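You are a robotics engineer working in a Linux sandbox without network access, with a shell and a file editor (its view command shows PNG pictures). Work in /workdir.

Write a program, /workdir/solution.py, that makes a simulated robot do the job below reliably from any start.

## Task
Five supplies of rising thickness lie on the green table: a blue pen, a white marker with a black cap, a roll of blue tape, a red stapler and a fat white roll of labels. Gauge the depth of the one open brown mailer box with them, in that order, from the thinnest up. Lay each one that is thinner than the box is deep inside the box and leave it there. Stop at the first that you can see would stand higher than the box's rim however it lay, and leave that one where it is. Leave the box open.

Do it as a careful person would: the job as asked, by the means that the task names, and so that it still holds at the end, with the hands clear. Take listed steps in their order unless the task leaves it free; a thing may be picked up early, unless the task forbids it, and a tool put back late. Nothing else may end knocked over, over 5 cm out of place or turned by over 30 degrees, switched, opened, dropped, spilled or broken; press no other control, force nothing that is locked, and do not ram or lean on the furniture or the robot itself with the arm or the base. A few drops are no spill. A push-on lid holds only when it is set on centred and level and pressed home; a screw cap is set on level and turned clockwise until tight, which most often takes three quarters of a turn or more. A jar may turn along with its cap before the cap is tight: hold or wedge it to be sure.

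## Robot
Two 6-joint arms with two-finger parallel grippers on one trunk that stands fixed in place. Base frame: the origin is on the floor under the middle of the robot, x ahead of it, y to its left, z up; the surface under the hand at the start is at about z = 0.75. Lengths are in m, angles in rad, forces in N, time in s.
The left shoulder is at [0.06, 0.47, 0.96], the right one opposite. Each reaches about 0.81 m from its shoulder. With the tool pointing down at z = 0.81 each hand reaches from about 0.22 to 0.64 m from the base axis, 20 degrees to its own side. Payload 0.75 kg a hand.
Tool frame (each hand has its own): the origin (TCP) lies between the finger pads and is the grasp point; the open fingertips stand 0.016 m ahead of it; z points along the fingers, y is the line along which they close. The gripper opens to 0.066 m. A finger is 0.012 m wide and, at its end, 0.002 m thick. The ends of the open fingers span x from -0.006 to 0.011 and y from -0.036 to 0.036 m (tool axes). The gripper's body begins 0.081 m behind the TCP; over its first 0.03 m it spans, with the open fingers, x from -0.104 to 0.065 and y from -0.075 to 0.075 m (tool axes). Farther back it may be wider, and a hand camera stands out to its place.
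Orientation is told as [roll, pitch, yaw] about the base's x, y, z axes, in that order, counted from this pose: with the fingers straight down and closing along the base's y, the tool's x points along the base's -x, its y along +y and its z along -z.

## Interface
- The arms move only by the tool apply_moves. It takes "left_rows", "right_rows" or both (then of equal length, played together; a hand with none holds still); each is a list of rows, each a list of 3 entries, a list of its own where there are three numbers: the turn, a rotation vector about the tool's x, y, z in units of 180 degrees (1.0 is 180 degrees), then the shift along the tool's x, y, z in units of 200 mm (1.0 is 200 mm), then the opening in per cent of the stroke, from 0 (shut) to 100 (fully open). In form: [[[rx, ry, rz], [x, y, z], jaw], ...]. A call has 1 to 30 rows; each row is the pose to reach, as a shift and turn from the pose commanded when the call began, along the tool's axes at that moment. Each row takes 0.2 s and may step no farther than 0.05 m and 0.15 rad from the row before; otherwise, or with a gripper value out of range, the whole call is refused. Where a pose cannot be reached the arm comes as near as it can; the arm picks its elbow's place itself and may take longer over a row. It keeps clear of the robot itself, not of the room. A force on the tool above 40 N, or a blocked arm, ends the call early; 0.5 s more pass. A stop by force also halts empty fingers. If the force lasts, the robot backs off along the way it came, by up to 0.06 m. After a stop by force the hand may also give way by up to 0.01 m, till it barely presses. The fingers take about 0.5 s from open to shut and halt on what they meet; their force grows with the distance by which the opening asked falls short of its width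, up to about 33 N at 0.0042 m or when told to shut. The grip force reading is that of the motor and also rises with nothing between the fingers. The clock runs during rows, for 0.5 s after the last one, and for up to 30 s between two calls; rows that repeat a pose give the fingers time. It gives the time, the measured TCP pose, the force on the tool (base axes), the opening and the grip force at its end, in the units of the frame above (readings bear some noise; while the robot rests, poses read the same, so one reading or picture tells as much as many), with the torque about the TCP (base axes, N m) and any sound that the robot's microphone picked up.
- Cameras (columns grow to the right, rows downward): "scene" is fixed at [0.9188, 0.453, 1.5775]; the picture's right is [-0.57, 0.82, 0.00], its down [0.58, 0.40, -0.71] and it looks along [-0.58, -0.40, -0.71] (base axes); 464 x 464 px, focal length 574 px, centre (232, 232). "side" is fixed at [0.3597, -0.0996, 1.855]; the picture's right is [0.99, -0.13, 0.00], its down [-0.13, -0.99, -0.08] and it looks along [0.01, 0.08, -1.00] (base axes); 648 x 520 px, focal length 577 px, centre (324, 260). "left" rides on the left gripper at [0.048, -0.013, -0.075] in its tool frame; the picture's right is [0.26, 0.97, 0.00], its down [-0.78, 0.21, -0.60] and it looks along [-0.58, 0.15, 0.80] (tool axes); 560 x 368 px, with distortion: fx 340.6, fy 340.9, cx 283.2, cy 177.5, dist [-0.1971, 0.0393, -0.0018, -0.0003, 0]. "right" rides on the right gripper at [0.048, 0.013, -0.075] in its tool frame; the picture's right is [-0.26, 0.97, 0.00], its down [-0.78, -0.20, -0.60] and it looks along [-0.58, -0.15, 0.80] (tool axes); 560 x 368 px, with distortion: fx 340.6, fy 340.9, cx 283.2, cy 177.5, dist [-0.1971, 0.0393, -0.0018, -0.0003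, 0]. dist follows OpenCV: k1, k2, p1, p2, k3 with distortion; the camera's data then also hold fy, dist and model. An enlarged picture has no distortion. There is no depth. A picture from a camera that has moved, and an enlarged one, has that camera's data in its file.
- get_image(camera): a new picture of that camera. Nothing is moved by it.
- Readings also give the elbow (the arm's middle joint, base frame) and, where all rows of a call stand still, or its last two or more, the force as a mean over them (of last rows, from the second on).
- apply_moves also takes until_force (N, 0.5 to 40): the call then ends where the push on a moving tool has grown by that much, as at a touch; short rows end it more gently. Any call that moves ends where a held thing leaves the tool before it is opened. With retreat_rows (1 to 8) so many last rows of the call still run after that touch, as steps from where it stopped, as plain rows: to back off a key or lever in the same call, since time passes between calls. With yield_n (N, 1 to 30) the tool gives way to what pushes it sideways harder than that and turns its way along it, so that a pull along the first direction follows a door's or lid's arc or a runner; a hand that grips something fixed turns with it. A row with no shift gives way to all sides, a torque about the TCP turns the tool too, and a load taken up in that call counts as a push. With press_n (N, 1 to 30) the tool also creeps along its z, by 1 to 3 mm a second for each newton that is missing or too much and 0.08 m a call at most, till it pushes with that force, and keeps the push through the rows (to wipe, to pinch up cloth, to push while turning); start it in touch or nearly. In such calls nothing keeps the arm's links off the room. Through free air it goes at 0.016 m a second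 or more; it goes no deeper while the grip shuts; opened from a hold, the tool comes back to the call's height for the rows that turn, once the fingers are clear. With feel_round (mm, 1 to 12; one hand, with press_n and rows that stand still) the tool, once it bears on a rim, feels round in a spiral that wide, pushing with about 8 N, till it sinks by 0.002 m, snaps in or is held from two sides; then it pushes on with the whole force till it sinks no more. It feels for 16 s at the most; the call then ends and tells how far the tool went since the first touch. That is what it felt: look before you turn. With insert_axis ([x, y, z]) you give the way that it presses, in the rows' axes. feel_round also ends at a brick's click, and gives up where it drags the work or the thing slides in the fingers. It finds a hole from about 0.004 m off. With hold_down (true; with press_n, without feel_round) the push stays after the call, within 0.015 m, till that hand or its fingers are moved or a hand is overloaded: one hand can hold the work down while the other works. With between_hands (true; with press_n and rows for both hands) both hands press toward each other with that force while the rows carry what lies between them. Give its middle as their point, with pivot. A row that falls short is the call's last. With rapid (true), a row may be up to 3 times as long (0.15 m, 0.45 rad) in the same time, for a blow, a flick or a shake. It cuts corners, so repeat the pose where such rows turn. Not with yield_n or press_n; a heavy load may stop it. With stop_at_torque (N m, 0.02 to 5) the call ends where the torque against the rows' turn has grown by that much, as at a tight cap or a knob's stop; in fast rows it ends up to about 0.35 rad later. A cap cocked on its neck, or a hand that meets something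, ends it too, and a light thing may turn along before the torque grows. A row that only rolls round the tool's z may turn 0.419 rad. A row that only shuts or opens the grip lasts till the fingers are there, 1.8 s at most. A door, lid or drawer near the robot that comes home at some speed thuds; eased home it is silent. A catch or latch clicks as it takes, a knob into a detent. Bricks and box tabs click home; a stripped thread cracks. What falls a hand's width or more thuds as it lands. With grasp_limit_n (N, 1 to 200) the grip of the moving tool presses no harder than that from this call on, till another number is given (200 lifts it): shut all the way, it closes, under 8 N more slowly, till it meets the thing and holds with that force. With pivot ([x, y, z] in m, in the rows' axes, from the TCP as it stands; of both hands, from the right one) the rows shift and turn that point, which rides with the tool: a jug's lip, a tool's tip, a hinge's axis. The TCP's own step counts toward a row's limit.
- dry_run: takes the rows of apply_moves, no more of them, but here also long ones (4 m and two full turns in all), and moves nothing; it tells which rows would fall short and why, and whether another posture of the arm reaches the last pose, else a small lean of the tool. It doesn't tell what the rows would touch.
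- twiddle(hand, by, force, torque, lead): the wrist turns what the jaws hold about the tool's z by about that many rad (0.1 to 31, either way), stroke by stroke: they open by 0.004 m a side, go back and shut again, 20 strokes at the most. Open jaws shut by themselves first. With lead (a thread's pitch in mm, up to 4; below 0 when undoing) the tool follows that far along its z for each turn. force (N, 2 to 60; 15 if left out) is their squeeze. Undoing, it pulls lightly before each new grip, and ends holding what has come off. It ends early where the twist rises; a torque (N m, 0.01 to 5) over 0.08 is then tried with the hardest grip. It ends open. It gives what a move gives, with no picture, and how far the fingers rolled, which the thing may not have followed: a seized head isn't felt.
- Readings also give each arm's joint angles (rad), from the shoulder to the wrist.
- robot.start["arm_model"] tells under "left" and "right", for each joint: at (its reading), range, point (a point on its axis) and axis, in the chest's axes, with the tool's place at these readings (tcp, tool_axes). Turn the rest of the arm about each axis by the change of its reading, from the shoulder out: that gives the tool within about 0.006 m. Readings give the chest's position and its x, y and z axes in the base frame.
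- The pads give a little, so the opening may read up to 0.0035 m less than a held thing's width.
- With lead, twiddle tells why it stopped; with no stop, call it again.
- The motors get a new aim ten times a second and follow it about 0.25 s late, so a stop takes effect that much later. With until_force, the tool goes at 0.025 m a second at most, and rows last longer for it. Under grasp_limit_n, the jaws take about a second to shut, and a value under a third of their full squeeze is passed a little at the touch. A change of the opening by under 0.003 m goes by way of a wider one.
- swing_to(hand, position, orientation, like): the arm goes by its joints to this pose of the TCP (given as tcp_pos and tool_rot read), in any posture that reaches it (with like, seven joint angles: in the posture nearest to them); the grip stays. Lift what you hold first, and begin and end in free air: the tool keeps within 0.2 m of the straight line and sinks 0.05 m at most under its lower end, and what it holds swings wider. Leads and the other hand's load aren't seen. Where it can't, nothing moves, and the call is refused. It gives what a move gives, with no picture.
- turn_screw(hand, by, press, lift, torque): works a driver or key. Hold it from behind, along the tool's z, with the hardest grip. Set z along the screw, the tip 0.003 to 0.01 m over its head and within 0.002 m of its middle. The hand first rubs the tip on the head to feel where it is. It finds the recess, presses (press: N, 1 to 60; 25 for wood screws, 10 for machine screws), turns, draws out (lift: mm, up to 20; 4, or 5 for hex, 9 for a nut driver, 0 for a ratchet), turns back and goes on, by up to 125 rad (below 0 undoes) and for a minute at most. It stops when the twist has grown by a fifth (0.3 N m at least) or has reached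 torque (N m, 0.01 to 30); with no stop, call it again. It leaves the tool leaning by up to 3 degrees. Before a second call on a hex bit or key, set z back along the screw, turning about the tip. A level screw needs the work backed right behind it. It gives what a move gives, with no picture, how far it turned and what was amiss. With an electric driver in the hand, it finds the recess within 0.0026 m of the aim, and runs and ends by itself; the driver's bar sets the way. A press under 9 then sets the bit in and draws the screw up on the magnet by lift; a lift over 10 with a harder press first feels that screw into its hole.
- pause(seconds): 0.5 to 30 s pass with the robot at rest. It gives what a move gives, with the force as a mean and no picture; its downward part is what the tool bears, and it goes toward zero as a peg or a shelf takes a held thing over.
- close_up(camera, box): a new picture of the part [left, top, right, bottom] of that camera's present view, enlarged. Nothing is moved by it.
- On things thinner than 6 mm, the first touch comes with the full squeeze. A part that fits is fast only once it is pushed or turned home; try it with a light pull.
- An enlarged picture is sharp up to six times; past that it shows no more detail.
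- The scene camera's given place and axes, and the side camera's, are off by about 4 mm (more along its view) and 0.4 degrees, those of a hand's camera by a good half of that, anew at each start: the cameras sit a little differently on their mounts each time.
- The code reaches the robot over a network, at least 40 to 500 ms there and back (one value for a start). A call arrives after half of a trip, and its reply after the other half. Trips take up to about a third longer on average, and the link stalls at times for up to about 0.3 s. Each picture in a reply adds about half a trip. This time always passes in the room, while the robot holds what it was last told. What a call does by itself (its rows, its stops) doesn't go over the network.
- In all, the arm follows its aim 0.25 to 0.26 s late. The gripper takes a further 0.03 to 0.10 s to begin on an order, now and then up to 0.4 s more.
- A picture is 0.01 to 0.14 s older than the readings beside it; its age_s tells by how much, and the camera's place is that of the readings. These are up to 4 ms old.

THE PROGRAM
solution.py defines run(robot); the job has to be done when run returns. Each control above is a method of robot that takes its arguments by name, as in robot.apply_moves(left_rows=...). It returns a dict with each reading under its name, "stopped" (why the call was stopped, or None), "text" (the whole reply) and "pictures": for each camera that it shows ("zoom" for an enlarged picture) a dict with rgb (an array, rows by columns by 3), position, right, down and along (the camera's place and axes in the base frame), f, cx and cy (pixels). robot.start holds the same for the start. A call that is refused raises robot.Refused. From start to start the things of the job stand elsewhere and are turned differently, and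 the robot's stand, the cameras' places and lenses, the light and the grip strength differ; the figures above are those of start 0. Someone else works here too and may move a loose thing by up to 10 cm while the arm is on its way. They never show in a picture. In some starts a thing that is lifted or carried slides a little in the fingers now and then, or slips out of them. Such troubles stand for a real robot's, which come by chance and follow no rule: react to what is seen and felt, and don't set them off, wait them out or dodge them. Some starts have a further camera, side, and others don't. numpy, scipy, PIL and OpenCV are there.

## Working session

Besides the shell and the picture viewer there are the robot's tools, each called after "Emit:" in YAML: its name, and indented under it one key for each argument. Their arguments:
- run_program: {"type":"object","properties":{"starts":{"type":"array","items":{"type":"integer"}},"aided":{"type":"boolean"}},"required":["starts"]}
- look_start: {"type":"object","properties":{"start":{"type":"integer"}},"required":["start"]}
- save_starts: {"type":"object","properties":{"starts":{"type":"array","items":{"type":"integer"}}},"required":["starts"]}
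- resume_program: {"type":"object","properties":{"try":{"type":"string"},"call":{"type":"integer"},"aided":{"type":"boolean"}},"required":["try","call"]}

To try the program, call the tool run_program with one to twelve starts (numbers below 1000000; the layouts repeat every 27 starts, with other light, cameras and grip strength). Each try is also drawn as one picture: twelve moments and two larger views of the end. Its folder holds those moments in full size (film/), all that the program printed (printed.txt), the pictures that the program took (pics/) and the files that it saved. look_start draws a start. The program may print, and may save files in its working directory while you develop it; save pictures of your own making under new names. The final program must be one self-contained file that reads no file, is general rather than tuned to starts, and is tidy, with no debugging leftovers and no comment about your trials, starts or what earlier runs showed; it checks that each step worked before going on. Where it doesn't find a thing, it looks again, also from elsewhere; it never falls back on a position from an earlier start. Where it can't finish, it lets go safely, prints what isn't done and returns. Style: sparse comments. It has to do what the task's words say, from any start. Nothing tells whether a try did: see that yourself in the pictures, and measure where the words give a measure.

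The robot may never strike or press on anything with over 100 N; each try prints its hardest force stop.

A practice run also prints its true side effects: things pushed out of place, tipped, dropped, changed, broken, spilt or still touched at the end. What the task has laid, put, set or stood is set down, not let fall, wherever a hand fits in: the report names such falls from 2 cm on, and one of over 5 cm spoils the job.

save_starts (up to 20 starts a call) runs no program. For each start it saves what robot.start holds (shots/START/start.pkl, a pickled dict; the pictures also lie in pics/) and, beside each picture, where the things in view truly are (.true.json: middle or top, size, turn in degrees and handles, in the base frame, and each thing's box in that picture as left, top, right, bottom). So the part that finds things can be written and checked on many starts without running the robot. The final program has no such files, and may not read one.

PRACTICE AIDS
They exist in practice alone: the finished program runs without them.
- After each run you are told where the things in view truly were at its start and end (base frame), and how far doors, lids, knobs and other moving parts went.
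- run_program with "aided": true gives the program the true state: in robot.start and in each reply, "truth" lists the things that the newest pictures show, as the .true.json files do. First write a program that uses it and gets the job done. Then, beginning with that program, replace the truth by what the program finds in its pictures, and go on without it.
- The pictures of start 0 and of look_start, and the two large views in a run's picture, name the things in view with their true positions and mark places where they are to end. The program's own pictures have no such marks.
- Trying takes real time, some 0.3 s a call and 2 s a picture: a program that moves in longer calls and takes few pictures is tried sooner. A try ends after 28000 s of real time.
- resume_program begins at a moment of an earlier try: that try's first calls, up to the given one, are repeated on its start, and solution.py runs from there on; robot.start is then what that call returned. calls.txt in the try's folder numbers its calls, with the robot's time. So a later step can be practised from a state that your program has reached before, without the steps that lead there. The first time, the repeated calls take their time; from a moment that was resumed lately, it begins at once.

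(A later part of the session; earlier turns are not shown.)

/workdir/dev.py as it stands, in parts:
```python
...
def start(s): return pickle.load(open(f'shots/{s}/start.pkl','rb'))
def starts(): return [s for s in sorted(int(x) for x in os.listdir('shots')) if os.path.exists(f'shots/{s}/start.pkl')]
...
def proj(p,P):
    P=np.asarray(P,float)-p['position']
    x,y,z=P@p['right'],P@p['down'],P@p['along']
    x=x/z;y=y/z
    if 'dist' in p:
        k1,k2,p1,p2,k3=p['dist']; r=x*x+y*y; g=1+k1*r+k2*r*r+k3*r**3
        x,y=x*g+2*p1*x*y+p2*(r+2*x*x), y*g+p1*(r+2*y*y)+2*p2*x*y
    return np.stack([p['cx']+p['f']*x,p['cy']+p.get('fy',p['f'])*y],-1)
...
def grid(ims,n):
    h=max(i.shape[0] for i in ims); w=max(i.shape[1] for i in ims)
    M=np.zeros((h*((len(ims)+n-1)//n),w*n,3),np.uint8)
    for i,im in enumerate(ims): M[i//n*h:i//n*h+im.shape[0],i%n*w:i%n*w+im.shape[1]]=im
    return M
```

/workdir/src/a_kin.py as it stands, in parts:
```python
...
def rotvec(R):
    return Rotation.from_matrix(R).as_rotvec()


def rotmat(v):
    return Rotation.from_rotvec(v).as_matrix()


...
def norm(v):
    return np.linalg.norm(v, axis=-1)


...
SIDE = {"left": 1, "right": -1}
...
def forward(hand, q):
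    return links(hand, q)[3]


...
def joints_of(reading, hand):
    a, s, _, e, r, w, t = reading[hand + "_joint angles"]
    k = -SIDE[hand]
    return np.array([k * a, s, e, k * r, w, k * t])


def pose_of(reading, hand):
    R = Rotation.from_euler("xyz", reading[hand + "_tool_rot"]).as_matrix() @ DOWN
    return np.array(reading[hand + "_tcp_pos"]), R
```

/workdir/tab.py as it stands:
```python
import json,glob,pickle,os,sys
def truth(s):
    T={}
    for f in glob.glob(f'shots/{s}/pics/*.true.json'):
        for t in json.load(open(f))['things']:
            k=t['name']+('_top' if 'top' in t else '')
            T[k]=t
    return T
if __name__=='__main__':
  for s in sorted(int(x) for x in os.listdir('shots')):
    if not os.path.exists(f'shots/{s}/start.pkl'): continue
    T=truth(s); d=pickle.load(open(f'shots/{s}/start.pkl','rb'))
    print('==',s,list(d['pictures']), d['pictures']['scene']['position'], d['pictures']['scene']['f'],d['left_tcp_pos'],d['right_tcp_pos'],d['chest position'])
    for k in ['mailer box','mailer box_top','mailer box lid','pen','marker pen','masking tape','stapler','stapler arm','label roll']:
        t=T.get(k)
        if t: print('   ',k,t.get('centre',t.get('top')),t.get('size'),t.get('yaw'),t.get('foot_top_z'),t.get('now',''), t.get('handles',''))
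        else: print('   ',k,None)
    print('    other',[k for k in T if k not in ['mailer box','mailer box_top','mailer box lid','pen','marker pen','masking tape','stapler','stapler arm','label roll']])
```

View /workdir/start0/pics/000_scene.png

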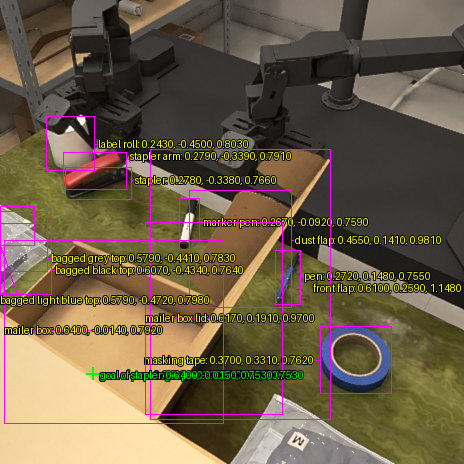

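View /workdir/start0/pics/000_side.png

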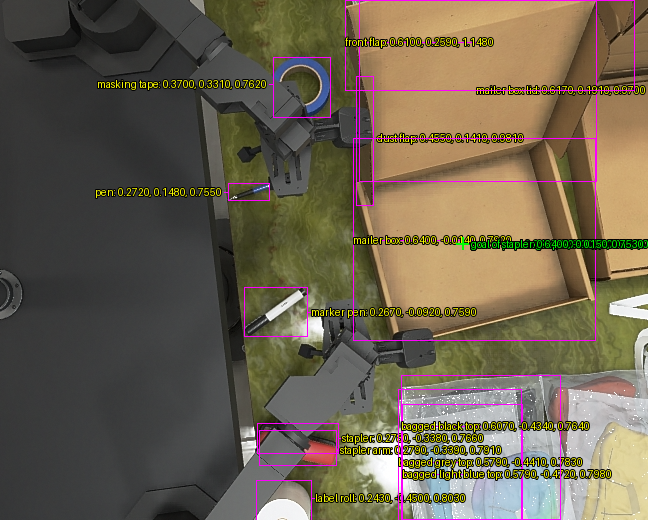

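```bash
cd /workdir && ls v runs/005_start12 runs/005_start12/pics runs/004_start13 && cat runs/005_start12/printed.txt | head -80; cat feas.py | head -30
```

```text
runs/004_start13:
calls.txt
film
film.png
log.pkl
pics
printed.txt
solution.py

runs/005_start12:
calls.txt
film
film.png
log.pkl
pics
printed.txt
solution.py

runs/005_start12/pics:
000_left.json
000_left.png
000_right.json
000_right.png
000_scene.json
000_scene.png
000_side.json
000_side.png
006_side.json
006_side.png
007_zoom.json
007_zoom.png
008_zoom.json
008_zoom.png
009_zoom.json
009_zoom.png
010_zoom.json
010_zoom.png
016_left.json
016_left.png
021_left.json
021_left.png
025_left.json
025_left.png
030_left.json
030_left.png
034_left.json
034_left.png
037_left.json
037_left.png
041_left.json
041_left.png
045_left.json
045_left.png
049_left.json
049_left.png
052_left.json
052_left.png
056_left.json
056_left.png
060_left.json
060_left.png
087_right.json
087_right.png
092_right.json
092_right.png
096_right.json
096_right.png
099_right.json
099_right.png
103_right.json
103_right.png
108_right.json
108_right.png
113_right.json
113_right.png
116_right.json
116_right.png
120_right.json
120_right.png
123_right.json
123_right.png
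127_right.json
127_right.png
132_right.json
132_right.png

v:
a.png
b.png
c.png
m1.png
m2.png
start [0.2713 0.1035 1.0687]
synced [0.2715 0.1033 1.0668] 0.9
start [ 0.331  -0.1246  0.9847]
synced [ 0.331  -0.1243  0.9824] 5.4
above left [0.3    0.1713 0.7994] [1.4, -1.4, 5.4]
 step 0.795 [0.2997 0.1715 0.7944] [0.9, -0.4, 5.5] [0.003, 0.007, 0.002]
 step 0.79 [0.2999 0.171  0.7894] [2.2, -1.7, 6.9] [0.004, 0.005, 0.002]
 step 0.785 [0.2993 0.1717 0.7843] [2.3, -2.9, 4.9] [0.004, 0.005, 0.002]
 step 0.78 [0.2995 0.1717 0.78  ] [2.4, -3.3, 5.3] [0.002, 0.005, 0.002]
 step 0.775 [0.2987 0.1724 0.7734] [-1.5, 1.5, 4.4] [0.007, 0.009, 0.002]
 step 0.77 [0.2992 0.1716 0.7709] [-0.8, 2.0, 10.9] [0.003, 0.005, 0.002]
 step 0.765 [0.2999 0.1709 0.7704] [-3.0, 3.3, 19.6] [-0.001, 0.002, -0.002]
 step 0.76 [0.3009 0.1695 0.77  ] [-5.3, 8.6, 27.7] [-0.007, -0.003, -0.005]
 step 0.755 [0.302  0.1685 0.7697] [-8.9, 13.5, 35.3] [-0.012, -0.007, -0.009]
STOP t: 88.7
left_tcp_pos: [0.3031, 0.1673, 0.7698]
left_tool_rot: [-0.018, -0.014, -0.01]
left_contact_force: [1.5, -0.6, 4.0]
left_torque: [-0.62, -0.18, 0.0]
left_gripper_width: 0.0654
left_gripper_force: 0.1
left_joint angles: [0.894, 0.476, 0.0, 1.965, 0.002, 0.675, 0.88]
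left_elbow: [0.18, 0.3224, 1.1993]
right_tcp_pos: [0.0484, -0.2006, 0.9659]
right_tool_rot: [-0.002, 0.017, 1.571]
right_contact_force: [0.4, 0.8, -0.3]
right_torque: [-0.01, 0.02, -0.02]
right_gripper_width: 0.0659
right_gripper_force: 0.0
right_joint angles: [1.614, -0.227, 0.0, 2.138, 0.0, 1.25, 0.044]
right_elbow: [0.0586, -0.4809, 1.2637]
left joints allow a turn about the tool's z of: [3.84, -2.094]
chest position: [-0.0002, -0.0, 0.9602]
chest axes: [[1.0, 0.0, 0.0001], [0.0, 1.0, 0.0], [-0.0001, 0.0, 1.0]]
stops so far: 1, the hardest at 40 N
stopped in row 1 (left hand): the force on the tool passed its limit at 40 N (the readings are from after the stop); the commanded pose is now the measured one
 step 0.75 [0.3031 0.1673 0.7698] [1.5, -0.6, 4.0] [-0.018, -0.014, -0.01]
 step 0.745 [0.3037 0.1665 0.7701] [-0.3, 1.6, 8.2] [-0.021, -0.018, -0.01]
above left [0.3583 0.168  0.8227] [-10.1, 9.2, 1.2]
 touch [0.3627 0.1647 0.7705] [0.0, -0.7, 5.4]
 up 4cm [0.3578 0.1716 0.795 ]
above right [ 0.3011 -0.1692  0.798 ] [11.2, 12.8, 5.7]
 step 0.795 [ 0.3003 -0.1691  0.7967] [4.3, 3.7, 9.3] [0.0, -0.01, 0.011]
 step 0.79 [ 0.3015 -0.1692  0.7926] [4.8, 3.5, 9.6] [0.002, -0.012, 0.009]
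 step 0.785 [ 0.3026 -0.1692  0.7884] [4.5, 1.7, 10.7] [0.005, -0.014, 0.011]
 step 0.78 [ 0.3021 -0.1695  0.7833] [4.1, 1.8, 12.9] [0.002, -0.01, 0.009]
 step 0.775 [ 0.3028 -0.169   0.7826] [4.8, 0.9, 20.4] [0.003, -0.014, 0.014]
 step 0.77 [ 0.3021 -0.1696  0.7747] [2.2, 0.7, 4.8] [0.002, -0.011, 0.01]
 step 0.765 [ 0.3004 -0.171   0.7656] [4.3, 0.3, 9.1] [-0.005, -0.003, 0.009]
 step 0.76 [ 0.3007 -0.1708  0.7654] [1.8, -1.8, 18.5] [-0.003, -0.005, 0.012]
 step 0.755 [ 0.3011 -0.1701  0.7655] [-0.2, -5.0, 31.0] [0.002, -0.009, 0.017]
STOP t: 186.2
left_tcp_pos: [0.0497, 0.2005, 0.9645]
left_tool_rot: [-0.002, 0.017, -1.564]
left_contact_force: [-0.6, -0.6, 0.2]
left_torque: [0.03, -0.01, 0.04]
left_gripper_width: 0.0662
left_gripper_force: 0.0
left_joint angles: [1.607, -0.225, 0.0, 2.142, 0.003, 1.243, 0.042]
left_elbow: [0.0608, 0.4818, 1.2666]
right_tcp_pos: [0.3012, -0.1703, 0.7658]
right_tool_rot: [0.0, -0.01, 0.028]
right_contact_force: [0.9, 0.9, 4.2]
right_torque: [0.26, -0.02, 0.07]
right_gripper_width: 0.0648
right_gripper_force: 0.0
right_joint angles: [0.897, 0.487, 0.0, 1.967, -0.01, 0.681, 0.876]
right_elbow: [0.1785, -0.3174, 1.1967]
right joints allow a turn about the tool's z of: [2.094, -3.84]
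chest position: [-0.0002, -0.0, 0.9602]
chest axes: [[1.0, 0.0, 0.0002], [0.0, 1.0, 0.0], [-0.0002, 0.0, 1.0]]
stops so far: 2, the hardest at 45 N
stopped in row 1 (right hand): the force on the tool passed its limit at 45 N (the readings are from after the stop); the commanded pose is now the measured one
 step 0.75 [ 0.3012 -0.1703  0.7658] [0.9, 0.9, 4.2] [0.0, -0.01, 0.028]
 step 0.745 [ 0.3034 -0.1688  0.7655] [1.1, -2.5, 6.2] [0.009, -0.021, 0.033]
above right [ 0.3591 -0.1685  0.8194] [-10.4, -8.6, 1.3]
 touch [ 0.3635 -0.1652  0.7675] [2.0, 2.7, 4.9]
 up 4cm [ 0.3581 -0.1706  0.7886]
from dev import *
exec(open('src/a_kin.py').read())
def slab(P,lo,hi):
    d=np.maximum(np.array(lo)-P,P-np.array(hi)); return norm(np.maximum(d,0))+np.minimum(d.max(-1),0)
def boxsdf(P,lid=np.radians(112.2)):
    P=P.copy(); P[...,0]=abs(P[...,0])
    d=np.minimum.reduce([slab(P,(.162,-.152,.7),(.177,.151,.834)),slab(P,(-1,-.146,.7),(.177,-.1405,.834)),slab(P,(-1,.1405,.7),(.177,.151,.834))])
    y,z=P[...,1]-.151,P[...,2]-.832
    Q=np.stack([P[...,0],-y*np.cos(lid)+z*np.sin(lid),-y*np.sin(lid)-z*np.cos(lid)],-1)
    return np.minimum.reduce([d,slab(Q,(-1,0,-.003),(.17,.302,.002)),slab(Q,(-1,.302,-.003),(.18,.38,.002)),slab(Q,(.165,0,0),(.17,.295,.068)),slab(Q,(.176,.302,0),(.18,.365,.07))])
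ST=.004; org=np.array([0,-.3,.74]); shape=(85,200,150)
G=boxsdf((np.stack(np.meshgrid(*[np.arange(n) for n in shape],indexing='ij'),-1)*ST+org).astype(np.float32))
def look(P):
    P=P.copy(); P[...,0]=abs(P[...,0]); I=np.clip(np.round((P-org)/ST).astype(int),0,np.array(shape)-1); return G[I[...,0],I[...,1],I[...,2]]
an=np.linspace(0,2*np.pi,12,endpoint=False)
OBJ={'pen':(np.array([[x,0,.005,.006] for x in np.linspace(-.066,.066,5)]),0,.0,.012),
 'tape':(np.c_[.045*np.cos(an),.045*np.sin(an),0*an+.0125,0*an+.0125],.047,.004,.02),
 'stapler':(np.array([[x,0,z,.019] for x in np.linspace(-.056,.056,4) for z in(.015,.042)]),0,.015,.038)}
rng=np.random.default_rng(0)
for s in [x for x in starts() if x<27]:
    T=truth(s); b=T['mailer box_top']; RB=Rz(np.radians(b['yaw'])); tb=np.array([*b['top'][:2],0])
    out=f"{s:2d} yaw {b['yaw']:6.0f} {b['top'][:2]}"
    for name,(B,gy,gz,w) in OBJ.items():
      out+=f' | {name}'
      for h in SIDE:
        N=150000
        c=np.c_[rng.uniform(-.15,.15,N),rng.uniform(-.13,.13,N),np.full(N,.753)]@RB.T+tb
        Ro=turn(2,rng.uniform(-np.pi,np.pi,N)); pit=rng.uniform(-.9,.9,N); rol=rng.uniform(-.7,.7,N)*(name=='pen')
        R=Ro@turn(0,rol)@turn(1,pit)@DOWN
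        p=c+apply(Ro,np.c_[0*pit,rng.choice([-1,1],N)*gy,0*pit+gz+.002])-TIP*R[:,:,2]+UP*.008*abs(np.sin(pit))[:,None]
```

```bash
cd /workdir && cat > cal1.py <<'E'
from dev import *
exec(open('src/a_kin.py').read())
np.set_printoptions(precision=1,suppress=True,linewidth=200)
def unproj(p,uv,z=.75):
    uv=np.asarray(uv,float)
    x=(uv[:,0]-p['cx'])/p['f']; y=(uv[:,1]-p['cy'])/p.get('fy',p['f'])
    if 'dist' in p:
        xy=cv2.undistortPoints(np.stack([x,y],1)[:,None],np.eye(3),np.array(p['dist']))[:,0]; x,y=xy.T
    d=np.array(p['along'])+x[:,None]*p['right']+y[:,None]*p['down']
    return p['position']+d*((z-p['position'][2])/d[:,2])[:,None]
G=np.stack(np.meshgrid(np.arange(.15,.6,.0007),np.arange(-.5,.5,.0007),indexing='ij'),-1); G=np.dstack([G,np.full(G.shape[:2],.75)])
def ortho(p):
    for k in ('position','right','down','along'): p[k]=np.array(p[k])
    uv=proj(p,G).astype(np.float32)-.5
    Q=G-p['position']; z=Q@p['along']; r=np.hypot(Q@p['right'],Q@p['down'])/np.maximum(z,1e-6)
    uv[r>1.3]=-99
    im=cv2.remap(p['rgb'],uv[...,0],uv[...,1],cv2.INTER_LINEAR)
    m=cv2.remap(np.full(p['rgb'].shape[:2],255,np.uint8),uv[...,0],uv[...,1],cv2.INTER_NEAREST)
    return im,m
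out={}
for s in (12,13,15):
    log,zooms,T=pickle.load(open(f'runs/005_start{s}/log.pkl','rb'))
    ref=np.zeros(G.shape,np.uint8)
    for z in zooms[1:]:
        im,m=ortho(z); m=cv2.erode(m,None); ref[m>0]=im[m>0]
    cv2.imwrite(f'v/ref{s}.png',ref[:,:,::-1])
    def feat(im):
        g=cv2.GaussianBlur(im[...,1].astype(np.float32),(0,0),1.8); g=np.log(g+5); return g-cv2.GaussianBlur(g,(0,0),8)
    def green(im):
        f=cv2.GaussianBlur(im,(0,0),2).astype(float); return (f[...,1]>f[...,2]*1.15)&(f[...,1]>f[...,0]*.95)&(f[...,1]>25)
    F=feat(ref); gr=green(ref)
    for h,q,r0,r,p in log:
        p=dict(p); stated={k:np.array(p[k]) for k in ('position','right','down','along')}
        ok=False
        for it,W in enumerate((60,20,6)):
            im,m=ortho(p); f=feat(im); good=(cv2.erode(m,np.ones((15,15)))>0)
            obj=[];img=[]
            n=28
            for i in range(n+W,G.shape[0]-n-W,16):
                for j in range(n+W,G.shape[1]-n-W,16):
                    if not good[i-n:i+n,j-n:j+n].all() or gr[i-n:i+n,j-n:j+n].mean()<.9: continue
                    c=cv2.matchTemplate(F[i-n-W:i+n+W,j-n-W:j+n+W],f[i-n:i+n,j-n:j+n],cv2.TM_CCOEFF_NORMED)
                    _,v,_,(b,a)=cv2.minMaxLoc(c)
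                    if v>.55 and 0<a<2*W and 0<b<2*W:
                        da=(c[a-1,b]-c[a+1,b])/(2*(c[a-1,b]+c[a+1,b]-2*v)); db=(c[a,b-1]-c[a,b+1])/(2*(c[a,b-1]+c[a,b+1]-2*v))
                        obj.append(G[i,j]+np.array([a+da-W,b+db-W,0])*.0007); img.append(proj(p,G[i,j]))
            if len(obj)<10: ok=False;break
            K=np.array([[p['f'],0,p['cx']],[0,p['fy'],p['cy']],[0,0,1]]); Rc=np.array([p['right'],p['down'],p['along']])
            rv=cv2.Rodrigues(Rc)[0]; tv=(-Rc@p['position']).reshape(3,1)
            ok,rv,tv,inl=cv2.solvePnPRansac(np.array(obj),np.array(img),K,np.array(p['dist']),rv,tv,True,300,4 if it==0 else 2)
            if not ok or len(inl)<10: ok=False;break
            Rc=cv2.Rodrigues(rv)[0]; p['position']=-Rc.T@tv[:,0]; p['right'],p['down'],p['along']=Rc
        tp,tR=pose_of(r,h); qe=joints_of(r,h)-q
        if not ok: print(s,h,'fail'); continue
        Rs=np.array([stated['right'],stated['down'],stated['along']]).T; D=Rc.T@Rs.T
        tp2=p['position']+D@(tp-stated['position'])
        print(s,h,len(inl),'tcp err',(tp2-tp)*1000,'rot base',np.degrees(rotvec(D)),'rot tool',np.degrees(rotvec(D))@tR,'q',np.degrees(q),'dq',np.degrees(qe))
        out.setdefault((s,h),[]).append((joints_of(r,h),tp,tR,tp2,D@tR,len(inl),q))
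pickle.dump(out,open('cal1.pkl','wb'))
E
time python cal1.py
```

```text
12 left 17 tcp err [6.2 5.9 3.3] rot base [ 2.7 -2.  -3.7] rot tool [ 3.8 -0.5  3.2] q [ -25.6   20.9  103.8   10.9   60.7 -160.4] dq [-0.2  0.5  0.3 -0.3  0.2  0.4]
12 left fail
12 left 33 tcp err [5.2 1.5 1.7] rot base [-0.5 -2.8 -3.7] rot tool [-3.9  1.   2.5] q [-62.3  20.1 102.6  25.1  66.4  50. ] dq [ 0.3  0.2  0.5 -0.4  0.   0. ]
12 left 39 tcp err [8.5 9.5 2.8] rot base [ 1.6 -0.9 -2.5] rot tool [-0.3 -1.3  2.8] q [-25.6  -3.4 131.  -25.1  38.9 -88.2] dq [-0.2  1.4  0.1  0.2  0.3  0.3]
12 left 25 tcp err [10.9  8.6  8.2] rot base [ 0.2 -2.  -3.2] rot tool [ 2.1 -1.3  2.8] q [ -47.9   18.1  104.     5.9   66.  -114.8] dq [ 0.1  0.2  0.5 -0.2 -0.3 -0. ]
12 left 21 tcp err [13.2  3.7  2.1] rot base [ 2.6 -1.9 -2.7] rot tool [ 2.4 -3.   1.7] q [ -40.9   29.9   90.6   25.8   76.3 -127.6] dq [-0.2 -0.2  1.2 -0.4 -0.5  0.1]
12 left 38 tcp err [ 0.6  4.2 -2.8] rot base [ 2.2 -2.5 -3.2] rot tool [ 0.7 -1.7  4.2] q [ -44.6   17.2  115.1  -42.3   25.  -106. ] dq [0.1 1.8 0.2 0.  0.2 0.2]
12 left 32 tcp err [24.4  4.1 15. ] rot base [ 1.9  5.2 -3.6] rot tool [2.5 4.9 3.5] q [-24.1  -6.6 131.    2.   43.1  15.3] dq [ 0.2  1.4  0.  -0.6  0.   0.5]
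12 left 26 tcp err [10.1  8.3  0.2] rot base [ 2.8 -1.1 -2.6] rot tool [ 0.3 -3.   2.5] q [-23.7  -1.8 128.5  -6.9  53.3 -98.1] dq [-0.   0.   0.6  0.  -0.3  0.7]
12 left 37 tcp err [15.9  0.9  5.2] rot base [ 1.1 -1.6 -2.6] rot tool [ 2.2 -1.4  2. ] q [ -61.8   29.4   94.9   30.6   70.7 -140.3] dq [ 0.3  0.2  0.6 -0.5 -0.3  0.4]
12 left fail
12 left fail
12 right 21 tcp err [ 6.  -5.2  7.2] rot base [ 3.1  1.9 -3. ] rot tool [-0.4  4.   2.5] q [32.9 20.  96.3 23.9 69.2 91.4] dq [ 0.4 -0.1  1.  -0.5 -0.2 -0.1]
12 right fail
12 right 73 tcp err [ 7.6 -2.1  1.7] rot base [-0.5  0.  -4.1] rot tool [-2.5 -0.4  3.3] q [ 38.1  32.5  86.9 -34.1  74.7 -79.1] dq [ 0.1 -0.   1.2  0.1 -0.2  0.4]
12 right fail
12 right 23 tcp err [ 8.9 -0.3 -2.3] rot base [ 1.   3.5 -2.8] rot tool [-3.   0.2  3.5] q [ 25.1   0.6 134.7  10.9  31.6 -58. ] dq [ 0.5  1.4 -0.  -0.7  0.3  0.7]
12 right 19 tcp err [8.8 0.4 0.9] rot base [ 0.7  1.2 -4.1] rot tool [2.1 0.  3.8] q [ 28.   21.6 105.7 -16.3  53.7 135.3] dq [ 0.2  0.1  0.9  0.1 -0.2  0. ]
12 right 25 tcp err [6.4 6.6 6.7] rot base [-2.9  2.3 -3.6] rot tool [-1.9  2.6  4. ] q [ 22.5  22.5 101.8   1.5  78.6 -41.8] dq [ 0.4  0.   1.  -0.3 -0.4  0.6]
12 right 23 tcp err [ 3.6 -2.3  6.1] rot base [-1.   2.9 -2.7] rot tool [-1.4 -1.3  3.6] q [ 31.6  24.3  93.   30.4  78.2 -98.6] dq [-0.   0.2  0.6 -0.5 -0.2  0.5]
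12 right 36 tcp err [11.2  0.2  3.9] rot base [-1.5  2.2 -4. ] rot tool [-3.8  0.3  2.9] q [ 32.6  -5.9 130.1 -26.2  37.2 -87.1] dq [ 0.3  1.8 -0.2  0.1  0.6  0.3]
12 right 22 tcp err [ 4.2 -4.6  1.8] rot base [ 0.9  3.4 -3.9] rot tool [-1.1  2.4  4.5] q [ 35.8  -1.5 137.5  -9.6  19.8   4.2] dq [ 0.4 -0.2 -0.1 -1.1  1.   1. ]
12 right 15 tcp err [11.1  0.2  3.3] rot base [-1.5  3.6 -1.5] rot tool [-2.6 -0.8  3.2] q [ 51.   41.2  62.5  28.5  64.  -90.3] dq [ 0.1  0.3  1.3 -0.6 -0.5  0.5]
12 right 22 tcp err [ 1.9 -5.5  2.2] rot base [ 0.5 -0.1 -2.2] rot tool [0.4 0.8 2.1] q [ 62.1  22.5  93.6 -27.1  78.4  86.7] dq [ 0.2  2.2  0.1  0.3 -0.   0. ]
13 left fail
13 left 12 tcp err [ 6.4 -9.1  4.8] rot base [ 0.4 -0.3  5.7] rot tool [-1.3 -1.4 -5.4] q [-27.4   8.8 120.7 -15.4  38.5  -4.1] dq [-0.2  1.9 -0.1  0.6  0.2 -0.6]
13 left fail
13 left 18 tcp err [ 9.2 31.7 -5.9] rot base [-15.2   1.5   3.7] rot tool [ 2.5 14.5 -5.5] q [-25.6  -3.4 131.  -25.1  38.9 -88.2] dq [ 0.   1.4 -0.1 -0.2  0.3  0.2]
13 left fail
13 left fail
13 left 14 tcp err [43.4 30.2 15. ] rot base [-8.8 11.3 -5.2] rot tool [14.8  2.4  2.8] q [-24.1  -6.6 131.    2.   43.1  15.3] dq [-0.1  1.4 -0.   0.1  0.3  0. ]
13 left 13 tcp err [5.  2.8 8. ] rot base [-4.3 -0.5  3.6] rot tool [ 1.7  4.2 -3.4] q [-23.7  -1.8 128.5  -6.9  53.3 -98.1] dq [ 0.   0.2  0.8  0.  -0.1  0.6]
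13 left 15 tcp err [ 7.7 -0.1  7.5] rot base [-1.3  1.4  4.3] rot tool [-2.  -0.3 -4.2] q [-56.2  30.3  97.9 -57.1  22.8 101.8] dq [ 0.1  0.5  0.6  0.7  0.1 -0.8]
13 left 11 tcp err [ 8.8 -1.4  4.5] rot base [-1.8  0.1  3.5] rot tool [ 2.1  0.8 -3.2] q [-15.7   3.6 115.5 -16.8  62.6 -48.7] dq [-0.1  1.7  0.  -0.2 -0.3  0.2]
13 left fail
13 left fail
13 right 11 tcp err [ 9.3  4.2 -2.3] rot base [-3.6  0.2 -3.7] rot tool [ 2.3 -4.   2.5] q [ 51.   15.  110.6 -27.3  73.7 146.8] dq [ 0.   0.3  0.5  0.1 -0.3 -0.1]
13 right 20 tcp err [ 5.8 -0.1 -6.4] rot base [-0.4  3.  -2.8] rot tool [-2.7 -0.3  3.1] q [ 57.8  31.3  81.6   1.   59.2 -52.1] dq [-0.2  0.4  0.5 -0.1  0.1  0.2]
13 right 15 tcp err [ 3.8 -5.3  0.6] rot base [-1.   0.  -3.1] rot tool [1.6 0.6 2.8] q [ 38.    6.4 118.9 -21.6  61.2  63.9] dq [ 0.1  2.   0.   0.2 -0.2 -0.1]
13 right 51 tcp err [11.9 -1.6  3.8] rot base [-2.1  1.2 -3.4] rot tool [-2.  -3.1  2.1] q [  56.5    0.1  126.5  -38.2   30.  -139.6] dq [-0.1  1.8  0.2  0.   0.2  0.1]
13 right 31 tcp err [ 6.1 -2.1  2.9] rot base [ 0.   2.  -2.6] rot tool [ 1.9 -0.7  2.6] q [ 26.2   9.  112.5  -3.4  49.6 127.9] dq [-0.   0.2  0.7  0.1 -0.3 -0.6]
13 right 21 tcp err [-185.8  -38.9   -0.9] rot base [ 13.5 -62.7  -2. ] rot tool [-33.4  53.5 -11.7] q [ 14.3  26.3  84.6  13.2  78.9 147.4] dq [ 0.1  0.4  0.5 -0.3 -0.1 -0.1]
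13 right 27 tcp err [13.2  0.2  1.1] rot base [-1.5  4.1 -3. ] rot tool [ 2.3 -4.2  2.3] q [ 23.8   4.8 118.6 -13.1  45.2 158.2] dq [-0.2  2.1 -0.   0.2  0.2 -0.3]
13 right 22 tcp err [ 4.9 -0.9  8.7] rot base [ 0.7  1.8 -1.3] rot tool [1.3 0.6 1.9] q [  6.3  16.3 102.6  28.2  69.7  97.4] dq [ 0.1  0.2  0.5 -0.4 -0.4  0.3]
13 right 27 tcp err [ 9.3 -0.9  6.7] rot base [ 0.2  3.2 -2. ] rot tool [2.5 0.6 2.7] q [ 8.9 26.  92.9 20.6 74.5 95.3] dq [-0.3  0.2  0.7 -0.  -0.3  0. ]
13 right 43 tcp err [ 7.6 -3.2  7.3] rot base [-0.7  3.4 -1.4] rot tool [0.1 2.7 2.5] q [14.5 21.2 97.6 24.1 81.4 12.8] dq [-0.3  2.4  0.1 -0.2 -0.2  0.1]
13 right 39 tcp err [10.   0.  10.1] rot base [-3.5  2.1 -1.5] rot tool [-0.7  3.6  2.4] q [ 38.   20.7  94.2   5.7  92.7 -19.9] dq [-0.3  2.1  0.4  0.  -0.3  0. ]
13 right fail
15 left 13 tcp err [ 6.   0.7 -0.6] rot base [ 2.6 -0.4 -3.3] rot tool [ 2.4 -1.4  3.2] q [ -25.6   20.9  103.8   10.9   60.7 -160.4] dq [ 0.   0.4  0.5 -0.2  0.1  0.5]
15 left 18 tcp err [ 1.5 -7.4  8.3] rot base [ 3.1  1.8 -2.5] rot tool [-2.3  2.9  2.3] q [-27.4   8.8 120.7 -15.4  38.5  -4.1] dq [ 0.2  2.2 -0.1  0.   0.3  0. ]
15 left 24 tcp err [ 8.9 -3.8  4.4] rot base [ 3.4  0.9 -3.8] rot tool [0.9 2.  4.7] q [-62.3  20.1 102.6  25.1  66.4  50. ] dq [ 0.1  0.2  0.8 -0.2 -0.4 -0.4]
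15 left 23 tcp err [1.8 0.6 0.1] rot base [ 1.3 -1.2 -3.4] rot tool [-0.3 -0.9  3.7] q [-25.6  -3.4 131.  -25.1  38.9 -88.2] dq [-0.1  1.7 -0.1  0.2  0.2 -0.3]
15 left 14 tcp err [ 3.7 -1.9  0.9] rot base [ 1.7 -1.8 -3.6] rot tool [ 1.4 -2.6  3.2] q [ -47.9   18.1  104.     5.9   66.  -114.8] dq [ 0.1  0.2  0.4 -0.1 -0.3 -0. ]
15 left fail
15 left 18 tcp err [ 9.3 -2.8 11. ] rot base [ 2.9  2.5 -3.7] rot tool [0.1 3.5 4. ] q [-24.1  -6.6 131.    2.   43.1  15.3] dq [-0.2  1.6  0.1  0.   0.  -0.1]
15 left 19 tcp err [ 4.5 -0.6 -0.7] rot base [ 2.3 -1.  -3.3] rot tool [ 0.2 -2.6  3.3] q [-23.7  -1.8 128.5  -6.9  53.3 -98.1] dq [-0.2 -0.   0.7  0.3  0.  -0.2]
15 left fail
15 left fail
15 left fail
15 left 20 tcp err [ 6.4 -1.6  1.1] rot base [ 2.1 -1.3 -3.2] rot tool [ 1.6 -2.1  3.1] q [ -37.8    9.1  112.5    8.5   59.6 -128.8] dq [-0.4  2.1 -0.  -0.1 -0.4  0.2]
15 right fail
15 right 27 tcp err [-2.1  1.8  1.9] rot base [-0.2  0.5 -0.8] rot tool [0.  0.7 0.7] q [ 29.3  13.  105.8   0.2  88.1  36.3] dq [ 0.6  0.2  0.8 -0.1 -0.6  0.9]
15 right 16 tcp err [ 3.7  6.2 -5.9] rot base [-1.4  2.8 -0.2] rot tool [ 2.2 -2.2  0.2] q [ 23.2  23.4  89.3  -1.9  82.  131.9] dq [ 0.3  0.4  0.8  0.1 -0.3  0.4]
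15 right fail
15 right 19 tcp err [1.8 0.3 8.7] rot base [ 1.1  1.7 -1.1] rot tool [-0.4  1.7  1.4] q [ 15.3  -3.9 130.   25.1  57.6  34.4] dq [ 0.3  2.1  0.1  0.1 -0.5  0.3]
15 right 13 tcp err [ 37.7 -60.9  80.2] rot base [-4.9  2.2  1.2] rot tool [-4.4  3.2  1. ] q [ 49.6  39.3  62.2  24.7  79.5 -76.1] dq [-0.1  0.5  0.8 -0.3 -0.4  0.5]
15 right 12 tcp err [-2.7 -2.3  4. ] rot base [ 0.8  0.9 -0.8] rot tool [-0.6  1.2  0.5] q [ 29.8   7.2 117.9  -7.5  60.8  47.2] dq [0.5 2.1 0.2 0.3 0.2 0.2]
15 right fail
15 right fail
15 right fail
15 right fail
15 right fail/workdir/cal1.py:14: RuntimeWarning: overflow encountered in cast
  uv=proj(p,G).astype(np.float32)-.5

real	0m46.574s
user	0m45.011s
sys	0m1.695s
```

```bash
cd /workdir && cat > cal2.py <<'E'
from dev import *
exec(open('src/a_kin.py').read())
np.set_printoptions(precision=1,suppress=True,linewidth=200)
out=pickle.load(open('cal1.pkl','rb'))
for s in (12,13,15):
    D={h:[d for d in out[s,h] if norm(d[3]-d[1])<.02 and d[5]>=13] for h in SIDE}
    def res(x,show=False):
        r=[]
        for k,h in enumerate(SIDE):
            dq=x[3+12*k:9+12*k]; mp=x[9+12*k:12+12*k]; mr=x[12+12*k:15+12*k]
            for q,tp,tR,p2,R2,n,qc in D[h]:
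                p0,R0=forward(h,q); p,R=forward(h,q+dq); p=p-p0+tp; R=R@R0.T@tR
                p=p+R@mp+x[:3]*[1,1,0]; R=R@rotmat(mr)
                e=np.r_[(p2-p)/.002,rotvec(R2@R.T)/.008]; r+=list(e)
                if show: print('    ',e[:3]*2,np.degrees(e[3:]*.008))
            r+=list(dq/.04)+list(mp/.004)+list(mr/.01)
            if show: print(s,h,'dq',np.degrees(dq),'mount',mp*1000,np.degrees(mr))
        if show: print('bias',x[:3]*1000)
        return np.r_[r,x[:3]/.008]
    x=least_squares(res,np.zeros(27),loss='soft_l1').x; res(x,True)
    log,zooms,T=pickle.load(open(f'runs/005_start{s}/log.pkl','rb'))
E
python cal2.py
```

```text
     [-2.1 -0.9  0.2] [ 0.8 -0.9 -0.7]
     [-1.3  1.5 -0.9] [-0.6 -0.3 -0.4]
     [2.4 1.7 5.7] [-0.9  0.4  0.4]
     [-1.3  2.3  6.3] [-1.5  0.2 -0.4]
     [ 0.   0.5 -4.1] [ 0.7 -0.2  0.2]
     [-2.4 -2.5 -0.6] [ 0.3 -0.8 -0.1]
     [ 1.2 -0.6  1.6] [0.3 0.1 0.4]
     [ 3.5  0.  -1.7] [0.1 0.4 0.4]
12 left dq [-1.2 -0.8  1.1  3.1 -0.9 -0.1] mount [-3.  -1.9  0.1] [-0.4 -0.3 -0. ]
     [ 0.8 -7.   1.1] [ 2.6 -0.2 -0.2]
     [ 0.7 -0.4 -0.9] [ 0.2 -0.4  0.3]
     [ 1.6  0.3 -4.3] [0.5 0.3 0.5]
     [ 4.9 -0.4 -1. ] [ 0.3  0.9 -0.3]
     [-0.6  6.3  1.7] [-2.4 -0.1 -0. ]
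     [-6.3 -3.3  0.8] [-0.  -0.2 -1. ]
     [3.  2.5 2. ] [-1.3  0.7  0.5]
     [-3.2 -0.4  1.7] [ 0.1  0.5 -0.4]
     [ 0.9  1.4 -0.1] [-0.1  0.4  0.1]
     [-2.6 -2.4 -0.7] [-0.1 -0.6  1.6]
12 right dq [-0.6  0.2 -0.5  1.3  1.9  2.1] mount [ 1.4 -1.7 -1.7] [-0.8  0.4  0.1]
bias [ 8.6  2.5 -0. ]
     [-0.5  3.2  5. ] [-0.8 -0.2  0.2]
     [-0.8 -0.5 -3.4] [-0.2 -0.1 -0. ]
13 left dq [ 0.6 -0.8  0.9 -3.4 -1.6 -0.6] mount [-5.5 -1.4 -2.4] [ 0.2  0.5 -0. ]
     [-2.   4.  -6.5] [ 1.2  0.7 -0.4]
     [-1.  -4.9 -4.2] [ 0.3 -1.   0.2]
     [0.5 0.1 0.9] [-0.7  0.5  0.6]
     [ 0.2 -2.1  0.2] [ 0.8 -0.4  0.1]
     [ 6.4  0.9 -1.6] [-0.6  1.9  0.2]
     [-2.6 -0.3  2.6] [ 0.1 -1.1 -0.3]
     [ 2.4 -0.1  1.6] [ 0.1  0.3 -0.5]
     [ 0.2 -0.6  0.9] [-0.7  0.6 -0. ]
     [1.3 0.4 3.3] [-2.   0.1  0.7]
13 right dq [-0.7  1.8 -2.4  0.7  3.1  1.5] mount [ 1.7 -0.7 -4.8] [-0.2 -0.2  0.1]
bias [4.1 0.4 0. ]
     [ 0.4  2.  -2.6] [-0.3  0.2  0.1]
     [-0.7 -5.   9.4] [1.8 1.  1.5]
     [1.1 1.1 1. ] [-0.1  1.5 -1.4]
     [0.  2.2 1.6] [-0.3 -0.1  0.1]
     [-4.4 -0.2 -0.7] [ 0.  -0.6 -0.3]
     [ 5.6 -0.7 10.2] [ 0.6  1.1 -0.2]
     [ 0.  -0.4 -1.5] [ 0.7 -0.4  0.1]
     [-0.6 -0.3 -0.8] [-0.  -0.2  0.1]
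15 left dq [-0.4  0.6 -0.2  2.6  1.   1.4] mount [-0.3 -0.4 -3.5] [1.1 0.4 0.1]
     [-1.1  0.  -0.1] [-0.1 -0.6 -0.1]
     [-0.   0.5 -1.6] [-0.2  0.2  0.4]
     [ 1.1 -1.6  5.4] [ 0.7  0.2 -0.1]
15 right dq [ 0.4  1.9 -1.3  1.4  1.6  0.7] mount [ 5.1 -0.1 -3.7] [-0.4 -1.3  0. ]
bias [ 4.8 -6.5  0. ]
```

Emit:
save_starts:
  starts: [1001,2503,7777,12346,20011,33333,45002,56789,70001,88888,100003,234567,345679,456790,567891,678902,789013,890124,901235,999999]

```text
shots/1001: start.pkl, pics/000_scene.true.json, pics/000_right.true.json, pics/000_left.true.json, pics/000_side.true.json
shots/2503: start.pkl, pics/000_scene.true.json, pics/000_right.true.json, pics/000_left.true.json, pics/000_side.true.json
shots/7777: start.pkl, pics/000_scene.true.json, pics/000_right.true.json, pics/000_left.true.json, pics/000_side.true.json
start 12346: the simulator could not run this start; take another
shots/20011: start.pkl, pics/000_scene.true.json, pics/000_right.true.json, pics/000_left.true.json, pics/000_side.true.json
shots/33333: start.pkl, pics/000_scene.true.json, pics/000_right.true.json, pics/000_left.true.json, pics/000_side.true.json
shots/45002: start.pkl, pics/000_scene.true.json, pics/000_right.true.json, pics/000_left.true.json, pics/000_side.true.json
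shots/56789: start.pkl, pics/000_scene.true.json, pics/000_right.true.json, pics/000_left.true.json, pics/000_side.true.json
shots/70001: start.pkl, pics/000_scene.true.json, pics/000_right.true.json, pics/000_left.true.json, pics/000_side.true.json
shots/88888: start.pkl, pics/000_scene.true.json, pics/000_right.true.json, pics/000_left.true.json, pics/000_side.true.json
shots/100003: start.pkl, pics/000_scene.true.json, pics/000_right.true.json, pics/000_left.true.json, pics/000_side.true.json
shots/234567: start.pkl, pics/000_scene.true.json, pics/000_right.true.json, pics/000_left.true.json, pics/000_side.true.json
shots/345679: start.pkl, pics/000_scene.true.json, pics/000_right.true.json, pics/000_left.true.json, pics/000_side.true.json
shots/456790: start.pkl, pics/000_scene.true.json, pics/000_right.true.json, pics/000_left.true.json, pics/000_side.true.json
shots/567891: start.pkl, pics/000_scene.true.json, pics/000_right.true.json, pics/000_left.true.json, pics/000_side.true.json
shots/678902: start.pkl, pics/000_scene.true.json, pics/000_right.true.json, pics/000_left.true.json, pics/000_side.true.json
shots/789013: start.pkl, pics/000_scene.true.json, pics/000_right.true.json, pics/000_left.true.json, pics/000_side.true.json
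shots/890124: start.pkl, pics/000_scene.true.json, pics/000_right.true.json, pics/000_left.true.json, pics/000_side.true.json
shots/901235: start.pkl, pics/000_scene.true.json, pics/000_right.true.json, pics/000_left.true.json, pics/000_side.true.json
shots/999999: start.pkl, pics/000_scene.true.json, pics/000_right.true.json, pics/000_left.true.json, pics/000_side.true.json
```

```bash
cd /workdir && python - <<'E'
from dev import *
rows=[]
for s in starts():
    T=truth(s); d=start(s); b=T['mailer box_top']
    rows.append((s%27,s,b['top'][:2],b['yaw'],T['pen']['centre'][:2] if 'pen' in T else None,T['pen']['yaw'] if 'pen' in T else None,np.round(d['chest position'],3),np.round(d['pictures']['side']['position'],2),np.round(d['pictures']['scene']['position'],2),round(d['pictures']['scene']['f'])))
for r in sorted(rows,key=lambda r:r[:2]): print(*r)
E
```

```text
0 0 [0.64, -0.015] 6.0 [0.272, 0.148] -168.0 [0.   0.   0.96] [ 0.36 -0.1   1.86] [0.92 0.45 1.58] 574
0 27 [0.64, -0.015] 6.0 [0.272, 0.148] -168.0 [ 0.   -0.    0.96] [0.58 0.3  1.8 ] [ 0.69 -0.89  1.81] 637
0 567891 [0.64, -0.015] 6.0 [0.272, 0.148] -168.0 [ 0.   -0.    0.96] [0.84 0.26 2.11] [ 0.65 -0.65  1.54] 500
0 999999 [0.64, -0.015] 6.0 [0.272, 0.148] -168.0 [-0.   -0.    0.96] [ 0.53 -0.35  1.78] [ 0.66 -0.96  1.73] 637
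1 1 [0.633, -0.056] -178.0 [0.285, 0.078] -77.0 [-0.    0.    0.96] [ 0.36 -0.11  1.84] [0.67 0.42 1.66] 428
1 28 [0.633, -0.056] -178.0 [0.285, 0.078] -77.0 [-0.    0.    0.96] [ 0.55 -0.39  2.15] [ 0.9  -0.33  1.66] 426
1 7777 [0.633, -0.056] -178.0 [0.285, 0.078] -77.0 [0.   0.   0.96] [0.41 0.41 2.1 ] [0.61 0.68 1.4 ] 412
2 2 [0.647, 0.04] -177.0 [0.287, 0.113] 132.0 [0.   0.   0.96] [ 0.53 -0.23  1.8 ] [0.83 0.48 1.62] 455
2 29 [0.647, 0.04] -177.0 [0.287, 0.113] 132.0 [0.   0.   0.96] [0.73 0.05 1.8 ] [0.57 0.82 1.38] 454
2 1001 [0.647, 0.04] -177.0 [0.287, 0.113] 132.0 [-0.   -0.    0.96] [ 0.63 -0.18  2.16] [0.85 0.59 1.52] 444
2 901235 [0.647, 0.04] -177.0 [0.287, 0.113] 132.0 [-0.    0.    0.96] [ 0.35 -0.13  2.18] [ 0.95 -0.24  1.63] 436
3 3 [0.67, -0.006] 89.0 [0.329, 0.115] -45.0 [-0.    0.    0.96] [ 0.27 -0.14  1.82] [0.43 0.7  1.6 ] 500
3 30 [0.67, -0.006] 89.0 [0.329, 0.115] -45.0 [-0.    0.    0.96] [ 0.17 -0.25  2.14] [ 0.42 -0.78  1.9 ] 637
4 4 [0.662, 0.122] -176.0 [0.334, 0.108] -26.0 [0.   0.   0.96] [ 0.62 -0.05  1.8 ] [0.83 0.5  1.6 ] 481
4 31 [0.662, 0.122] -176.0 [0.334, 0.108] -26.0 [0.   0.   0.96] [0.69 0.06 1.79] [0.18 0.73 1.42] 507
4 20011 [0.662, 0.122] -176.0 [0.334, 0.108] -26.0 [0.   0.   0.96] [0.08 0.06 2.11] [0.74 0.74 1.41] 459
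4 88888 [0.662, 0.122] -176.0 [0.334, 0.108] -26.0 [ 0.   -0.    0.96] [ 0.37 -0.12  2.15] [-0.01  0.42  1.59] 529
4 456790 [0.662, 0.122] -176.0 [0.334, 0.108] -26.0 [-0.   -0.    0.96] [ 0.07 -0.24  2.07] [0.69 0.76 1.41] 468
5 5 [0.637, 0.051] -119.0 [0.309, 0.099] 63.0 [ 0.   -0.    0.96] [ 0.7  -0.09  2.18] [ 0.84 -0.5   1.59] 484
5 32 [0.637, 0.051] -119.0 [0.309, 0.099] 63.0 [ 0.   -0.    0.96] [0.72 0.27 1.78] [ 1.03 -0.8   1.72] 637
6 6 [0.6, -0.036] -1.0 [0.302, 0.006] 104.0 [-0.   -0.    0.96] [ 0.5  -0.3   1.78] [ 0.37 -1.06  1.57] 619
6 33 [0.6, -0.036] -1.0 [0.302, 0.006] 104.0 [-0.    0.    0.96] [ 0.44 -0.23  2.16] [ 0.45 -0.83  1.86] 637
7 7 [0.602, -0.001] 5.0 [0.321, 0.098] 159.0 [-0.    0.    0.96] [0.32 0.09 1.85] [ 0.56 -0.77  1.41] 380
8 8 [0.599, -0.016] 0.0 [0.278, 0.147] -21.0 [ 0.   -0.    0.96] [-0.05  0.01  2.15] [ 0.73 -0.65  1.47] 448
8 35 [0.599, -0.016] 0.0 [0.278, 0.147] -21.0 [0.   0.   0.96] [0.63 0.28 1.82] [ 0.74 -0.93  1.71] 596
8 56789 [0.599, -0.016] 0.0 [0.278, 0.147] -21.0 [0.   0.   0.96] [0.53 0.38 1.81] [ 0.61 -0.58  1.61] 445
9 9 [0.685, -0.004] 95.0 [0.313, 0.076] 15.0 [ 0.   -0.    0.96] [ 0.2  -0.04  1.83] [0.38 0.58 1.68] 478
9 36 [0.684, -0.009] 97.0 [0.313, 0.076] 15.0 [-0.    0.    0.96] [ 0.31 -0.04  2.22] [ 0.42 -1.08  1.59] 583
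10 10 [0.665, -0.145] -94.0 [0.355, -0.025] -79.0 [-0.    0.    0.96] [ 0.48 -0.14  1.86] [0.81 0.45 1.61] 432
10 37 [0.665, -0.145] -94.0 [0.355, -0.025] -79.0 [ 0.   -0.    0.96] [0.63 0.17 1.81] [ 0.96 -0.62  1.49] 436
12 12 [0.597, 0.003] -124.0 [0.268, 0.098] -133.0 [-0.   -0.    0.96] [-0.01  0.22  2.17] [ 0.99 -0.17  1.67] 436
12 39 [0.597, 0.003] -124.0 [0.268, 0.098] -133.0 [0.   0.   0.96] [ 0.18 -0.18  1.84] [0.85 0.73 1.48] 637
13 13 [0.55, -0.018] -84.0 [0.34, 0.0] -96.0 [-0.   -0.    0.96] [0.4  0.31 2.15] [1.07 0.63 1.81] 637
14 14 [0.623, 0.059] 163.0 [0.325, 0.082] 130.0 [0.   0.   0.96] [ 0.34 -0.07  1.85] [0.69 1.26 2.09] 637
14 678902 [0.623, 0.059] 163.0 [0.325, 0.082] 130.0 [-0.   -0.    0.96] [0.14 0.02 1.81] [ 0.41 -0.5   1.68] 536
15 15 [0.54, -0.078] -90.0 [0.308, 0.038] 130.0 [0.   0.   0.96] [0.04 0.14 1.77] [0.65 0.67 1.48] 502
15 33333 [0.54, -0.078] -90.0 [0.308, 0.038] 130.0 [ 0.   -0.    0.96] [ 0.25 -0.02  2.18] [ 0.43 -0.68  1.52] 522
15 890124 [0.54, -0.078] -90.0 [0.308, 0.038] 130.0 [0.   0.   0.96] [ 0.44 -0.08  2.18] [0.76 0.66 1.42] 545
16 16 [0.563, 0.021] 176.0 [0.292, 0.249] 20.0 [ 0.   -0.    0.96] [ 0.23 -0.04  1.81] [ 1.04 -0.39  1.89] 615
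17 17 [0.648, 0.047] 89.0 [0.383, 0.106] -101.0 [ 0.   -0.    0.96] [ 0.11 -0.08  2.13] [ 0.2  -0.69  1.42] 508
17 70001 [0.648, 0.047] 89.0 [0.383, 0.106] -101.0 [-0.    0.    0.96] [ 0.   -0.1   2.09] [0.2  0.67 1.52] 469
18 18 [0.714, -0.131] 5.0 [0.332, 0.007] -73.0 [0.   0.   0.96] [ 0.68 -0.14  1.88] [1.16 0.79 2.31] 637
18 234567 [0.714, -0.131] 5.0 [0.332, 0.007] -73.0 [-0.    0.    0.96] [ 0.42 -0.05  1.91] [ 1.07 -0.94  1.67] 632
19 19 [0.629, -0.006] 2.0 [0.39, 0.127] -61.0 [0.   0.   0.96] [ 0.82 -0.22  2.12] [0.91 0.5  1.59] 547
19 2503 [0.629, -0.006] 2.0 [0.39, 0.127] -61.0 [-0.    0.    0.96] [-0.08  0.06  2.11] [ 0.63 -0.65  1.51] 412
19 789013 [0.629, -0.006] 2.0 [0.39, 0.127] -61.0 [ 0.   -0.    0.96] [0.29 0.39 2.16] [0.81 0.51 1.65] 414
20 20 [0.65, 0.023] 100.0 [0.307, 0.162] -68.0 [ 0.   -0.    0.96] [0.13 0.06 2.21] [ 0.36 -0.92  1.73] 591
20 45002 [0.65, 0.023] 100.0 [0.307, 0.162] -68.0 [ 0.   -0.    0.96] [ 0.25 -0.05  2.22] [ 0.26 -0.97  1.65] 637
21 21 [0.587, 0.08] -169.0 [0.265, 0.219] 157.0 [-0.   -0.    0.96] [0.28 0.13 1.86] [0.9  0.73 1.44] 637
22 22 [0.641, -0.011] -172.0 [0.329, 0.015] 36.0 [ 0.   -0.    0.96] [-0.01 -0.11  2.13] [1.03 0.18 1.66] 515
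22 100003 [0.641, -0.011] -172.0 [0.329, 0.015] 36.0 [-0.    0.    0.96] [ 0.35 -0.07  1.86] [1.07 0.08 1.64] 486
23 23 [0.62, -0.026] 172.0 [0.359, -0.025] 118.0 [-0.   -0.    0.96] [ 0.5  -0.02  2.2 ] [0.57 0.8  1.48] 580
24 24 [0.569, 0.123] 168.0 [0.265, 0.288] 122.0 [-0.    0.    0.96] [0.17 0.4  2.17] [0.73 0.92 1.39] 516
25 25 [0.633, -0.034] 101.0 [0.352, 0.035] -11.0 [-0.   -0.    0.96] [ 0.25 -0.08  1.81] [-0.31 -0.71  2.23] 637
25 345679 [0.633, -0.034] 101.0 [0.352, 0.035] -11.0 [-0.    0.    0.96] [ 0.26 -0.14  2.17] [ 0.29 -0.66  1.56] 490
26 26 [0.55, 0.107] 87.0 [0.258, 0.266] 157.0 [ 0.   -0.    0.96] [ 0.02 -0.1   1.89] [ 0.09 -0.72  1.55] 520
```

```bash
cd /workdir && ls runs/004_start13/pics | grep png | tr '\n' ' '; python - <<'E'
from dev import *
fs=sorted(glob.glob('runs/004_start13/pics/*zoom.png'))
ims=[cv2.resize(cv2.imread(f),(400,400)) for f in fs]
for im,f in zip(ims,fs): cv2.putText(im,f[-12:],(5,20),0,.6,(0,0,255),2)
print(len(ims))
cv2.imwrite('v/a.png',grid(ims[-12:],4))
E
```

```text
000_left.png 000_right.png 000_scene.png 000_side.png 006_zoom.png 007_zoom.png 008_zoom.png 011_zoom.png 012_zoom.png 013_zoom.png 017_zoom.png 018_zoom.png 019_zoom.png 023_zoom.png 024_zoom.png 025_zoom.png 028_zoom.png 029_zoom.png 030_zoom.png 034_zoom.png 035_zoom.png 036_zoom.png 040_zoom.png 041_zoom.png 042_zoom.png 043_zoom.png 044_zoom.png 045_zoom.png 046_zoom.png 047_zoom.png 048_zoom.png 049_zoom.png 28
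```

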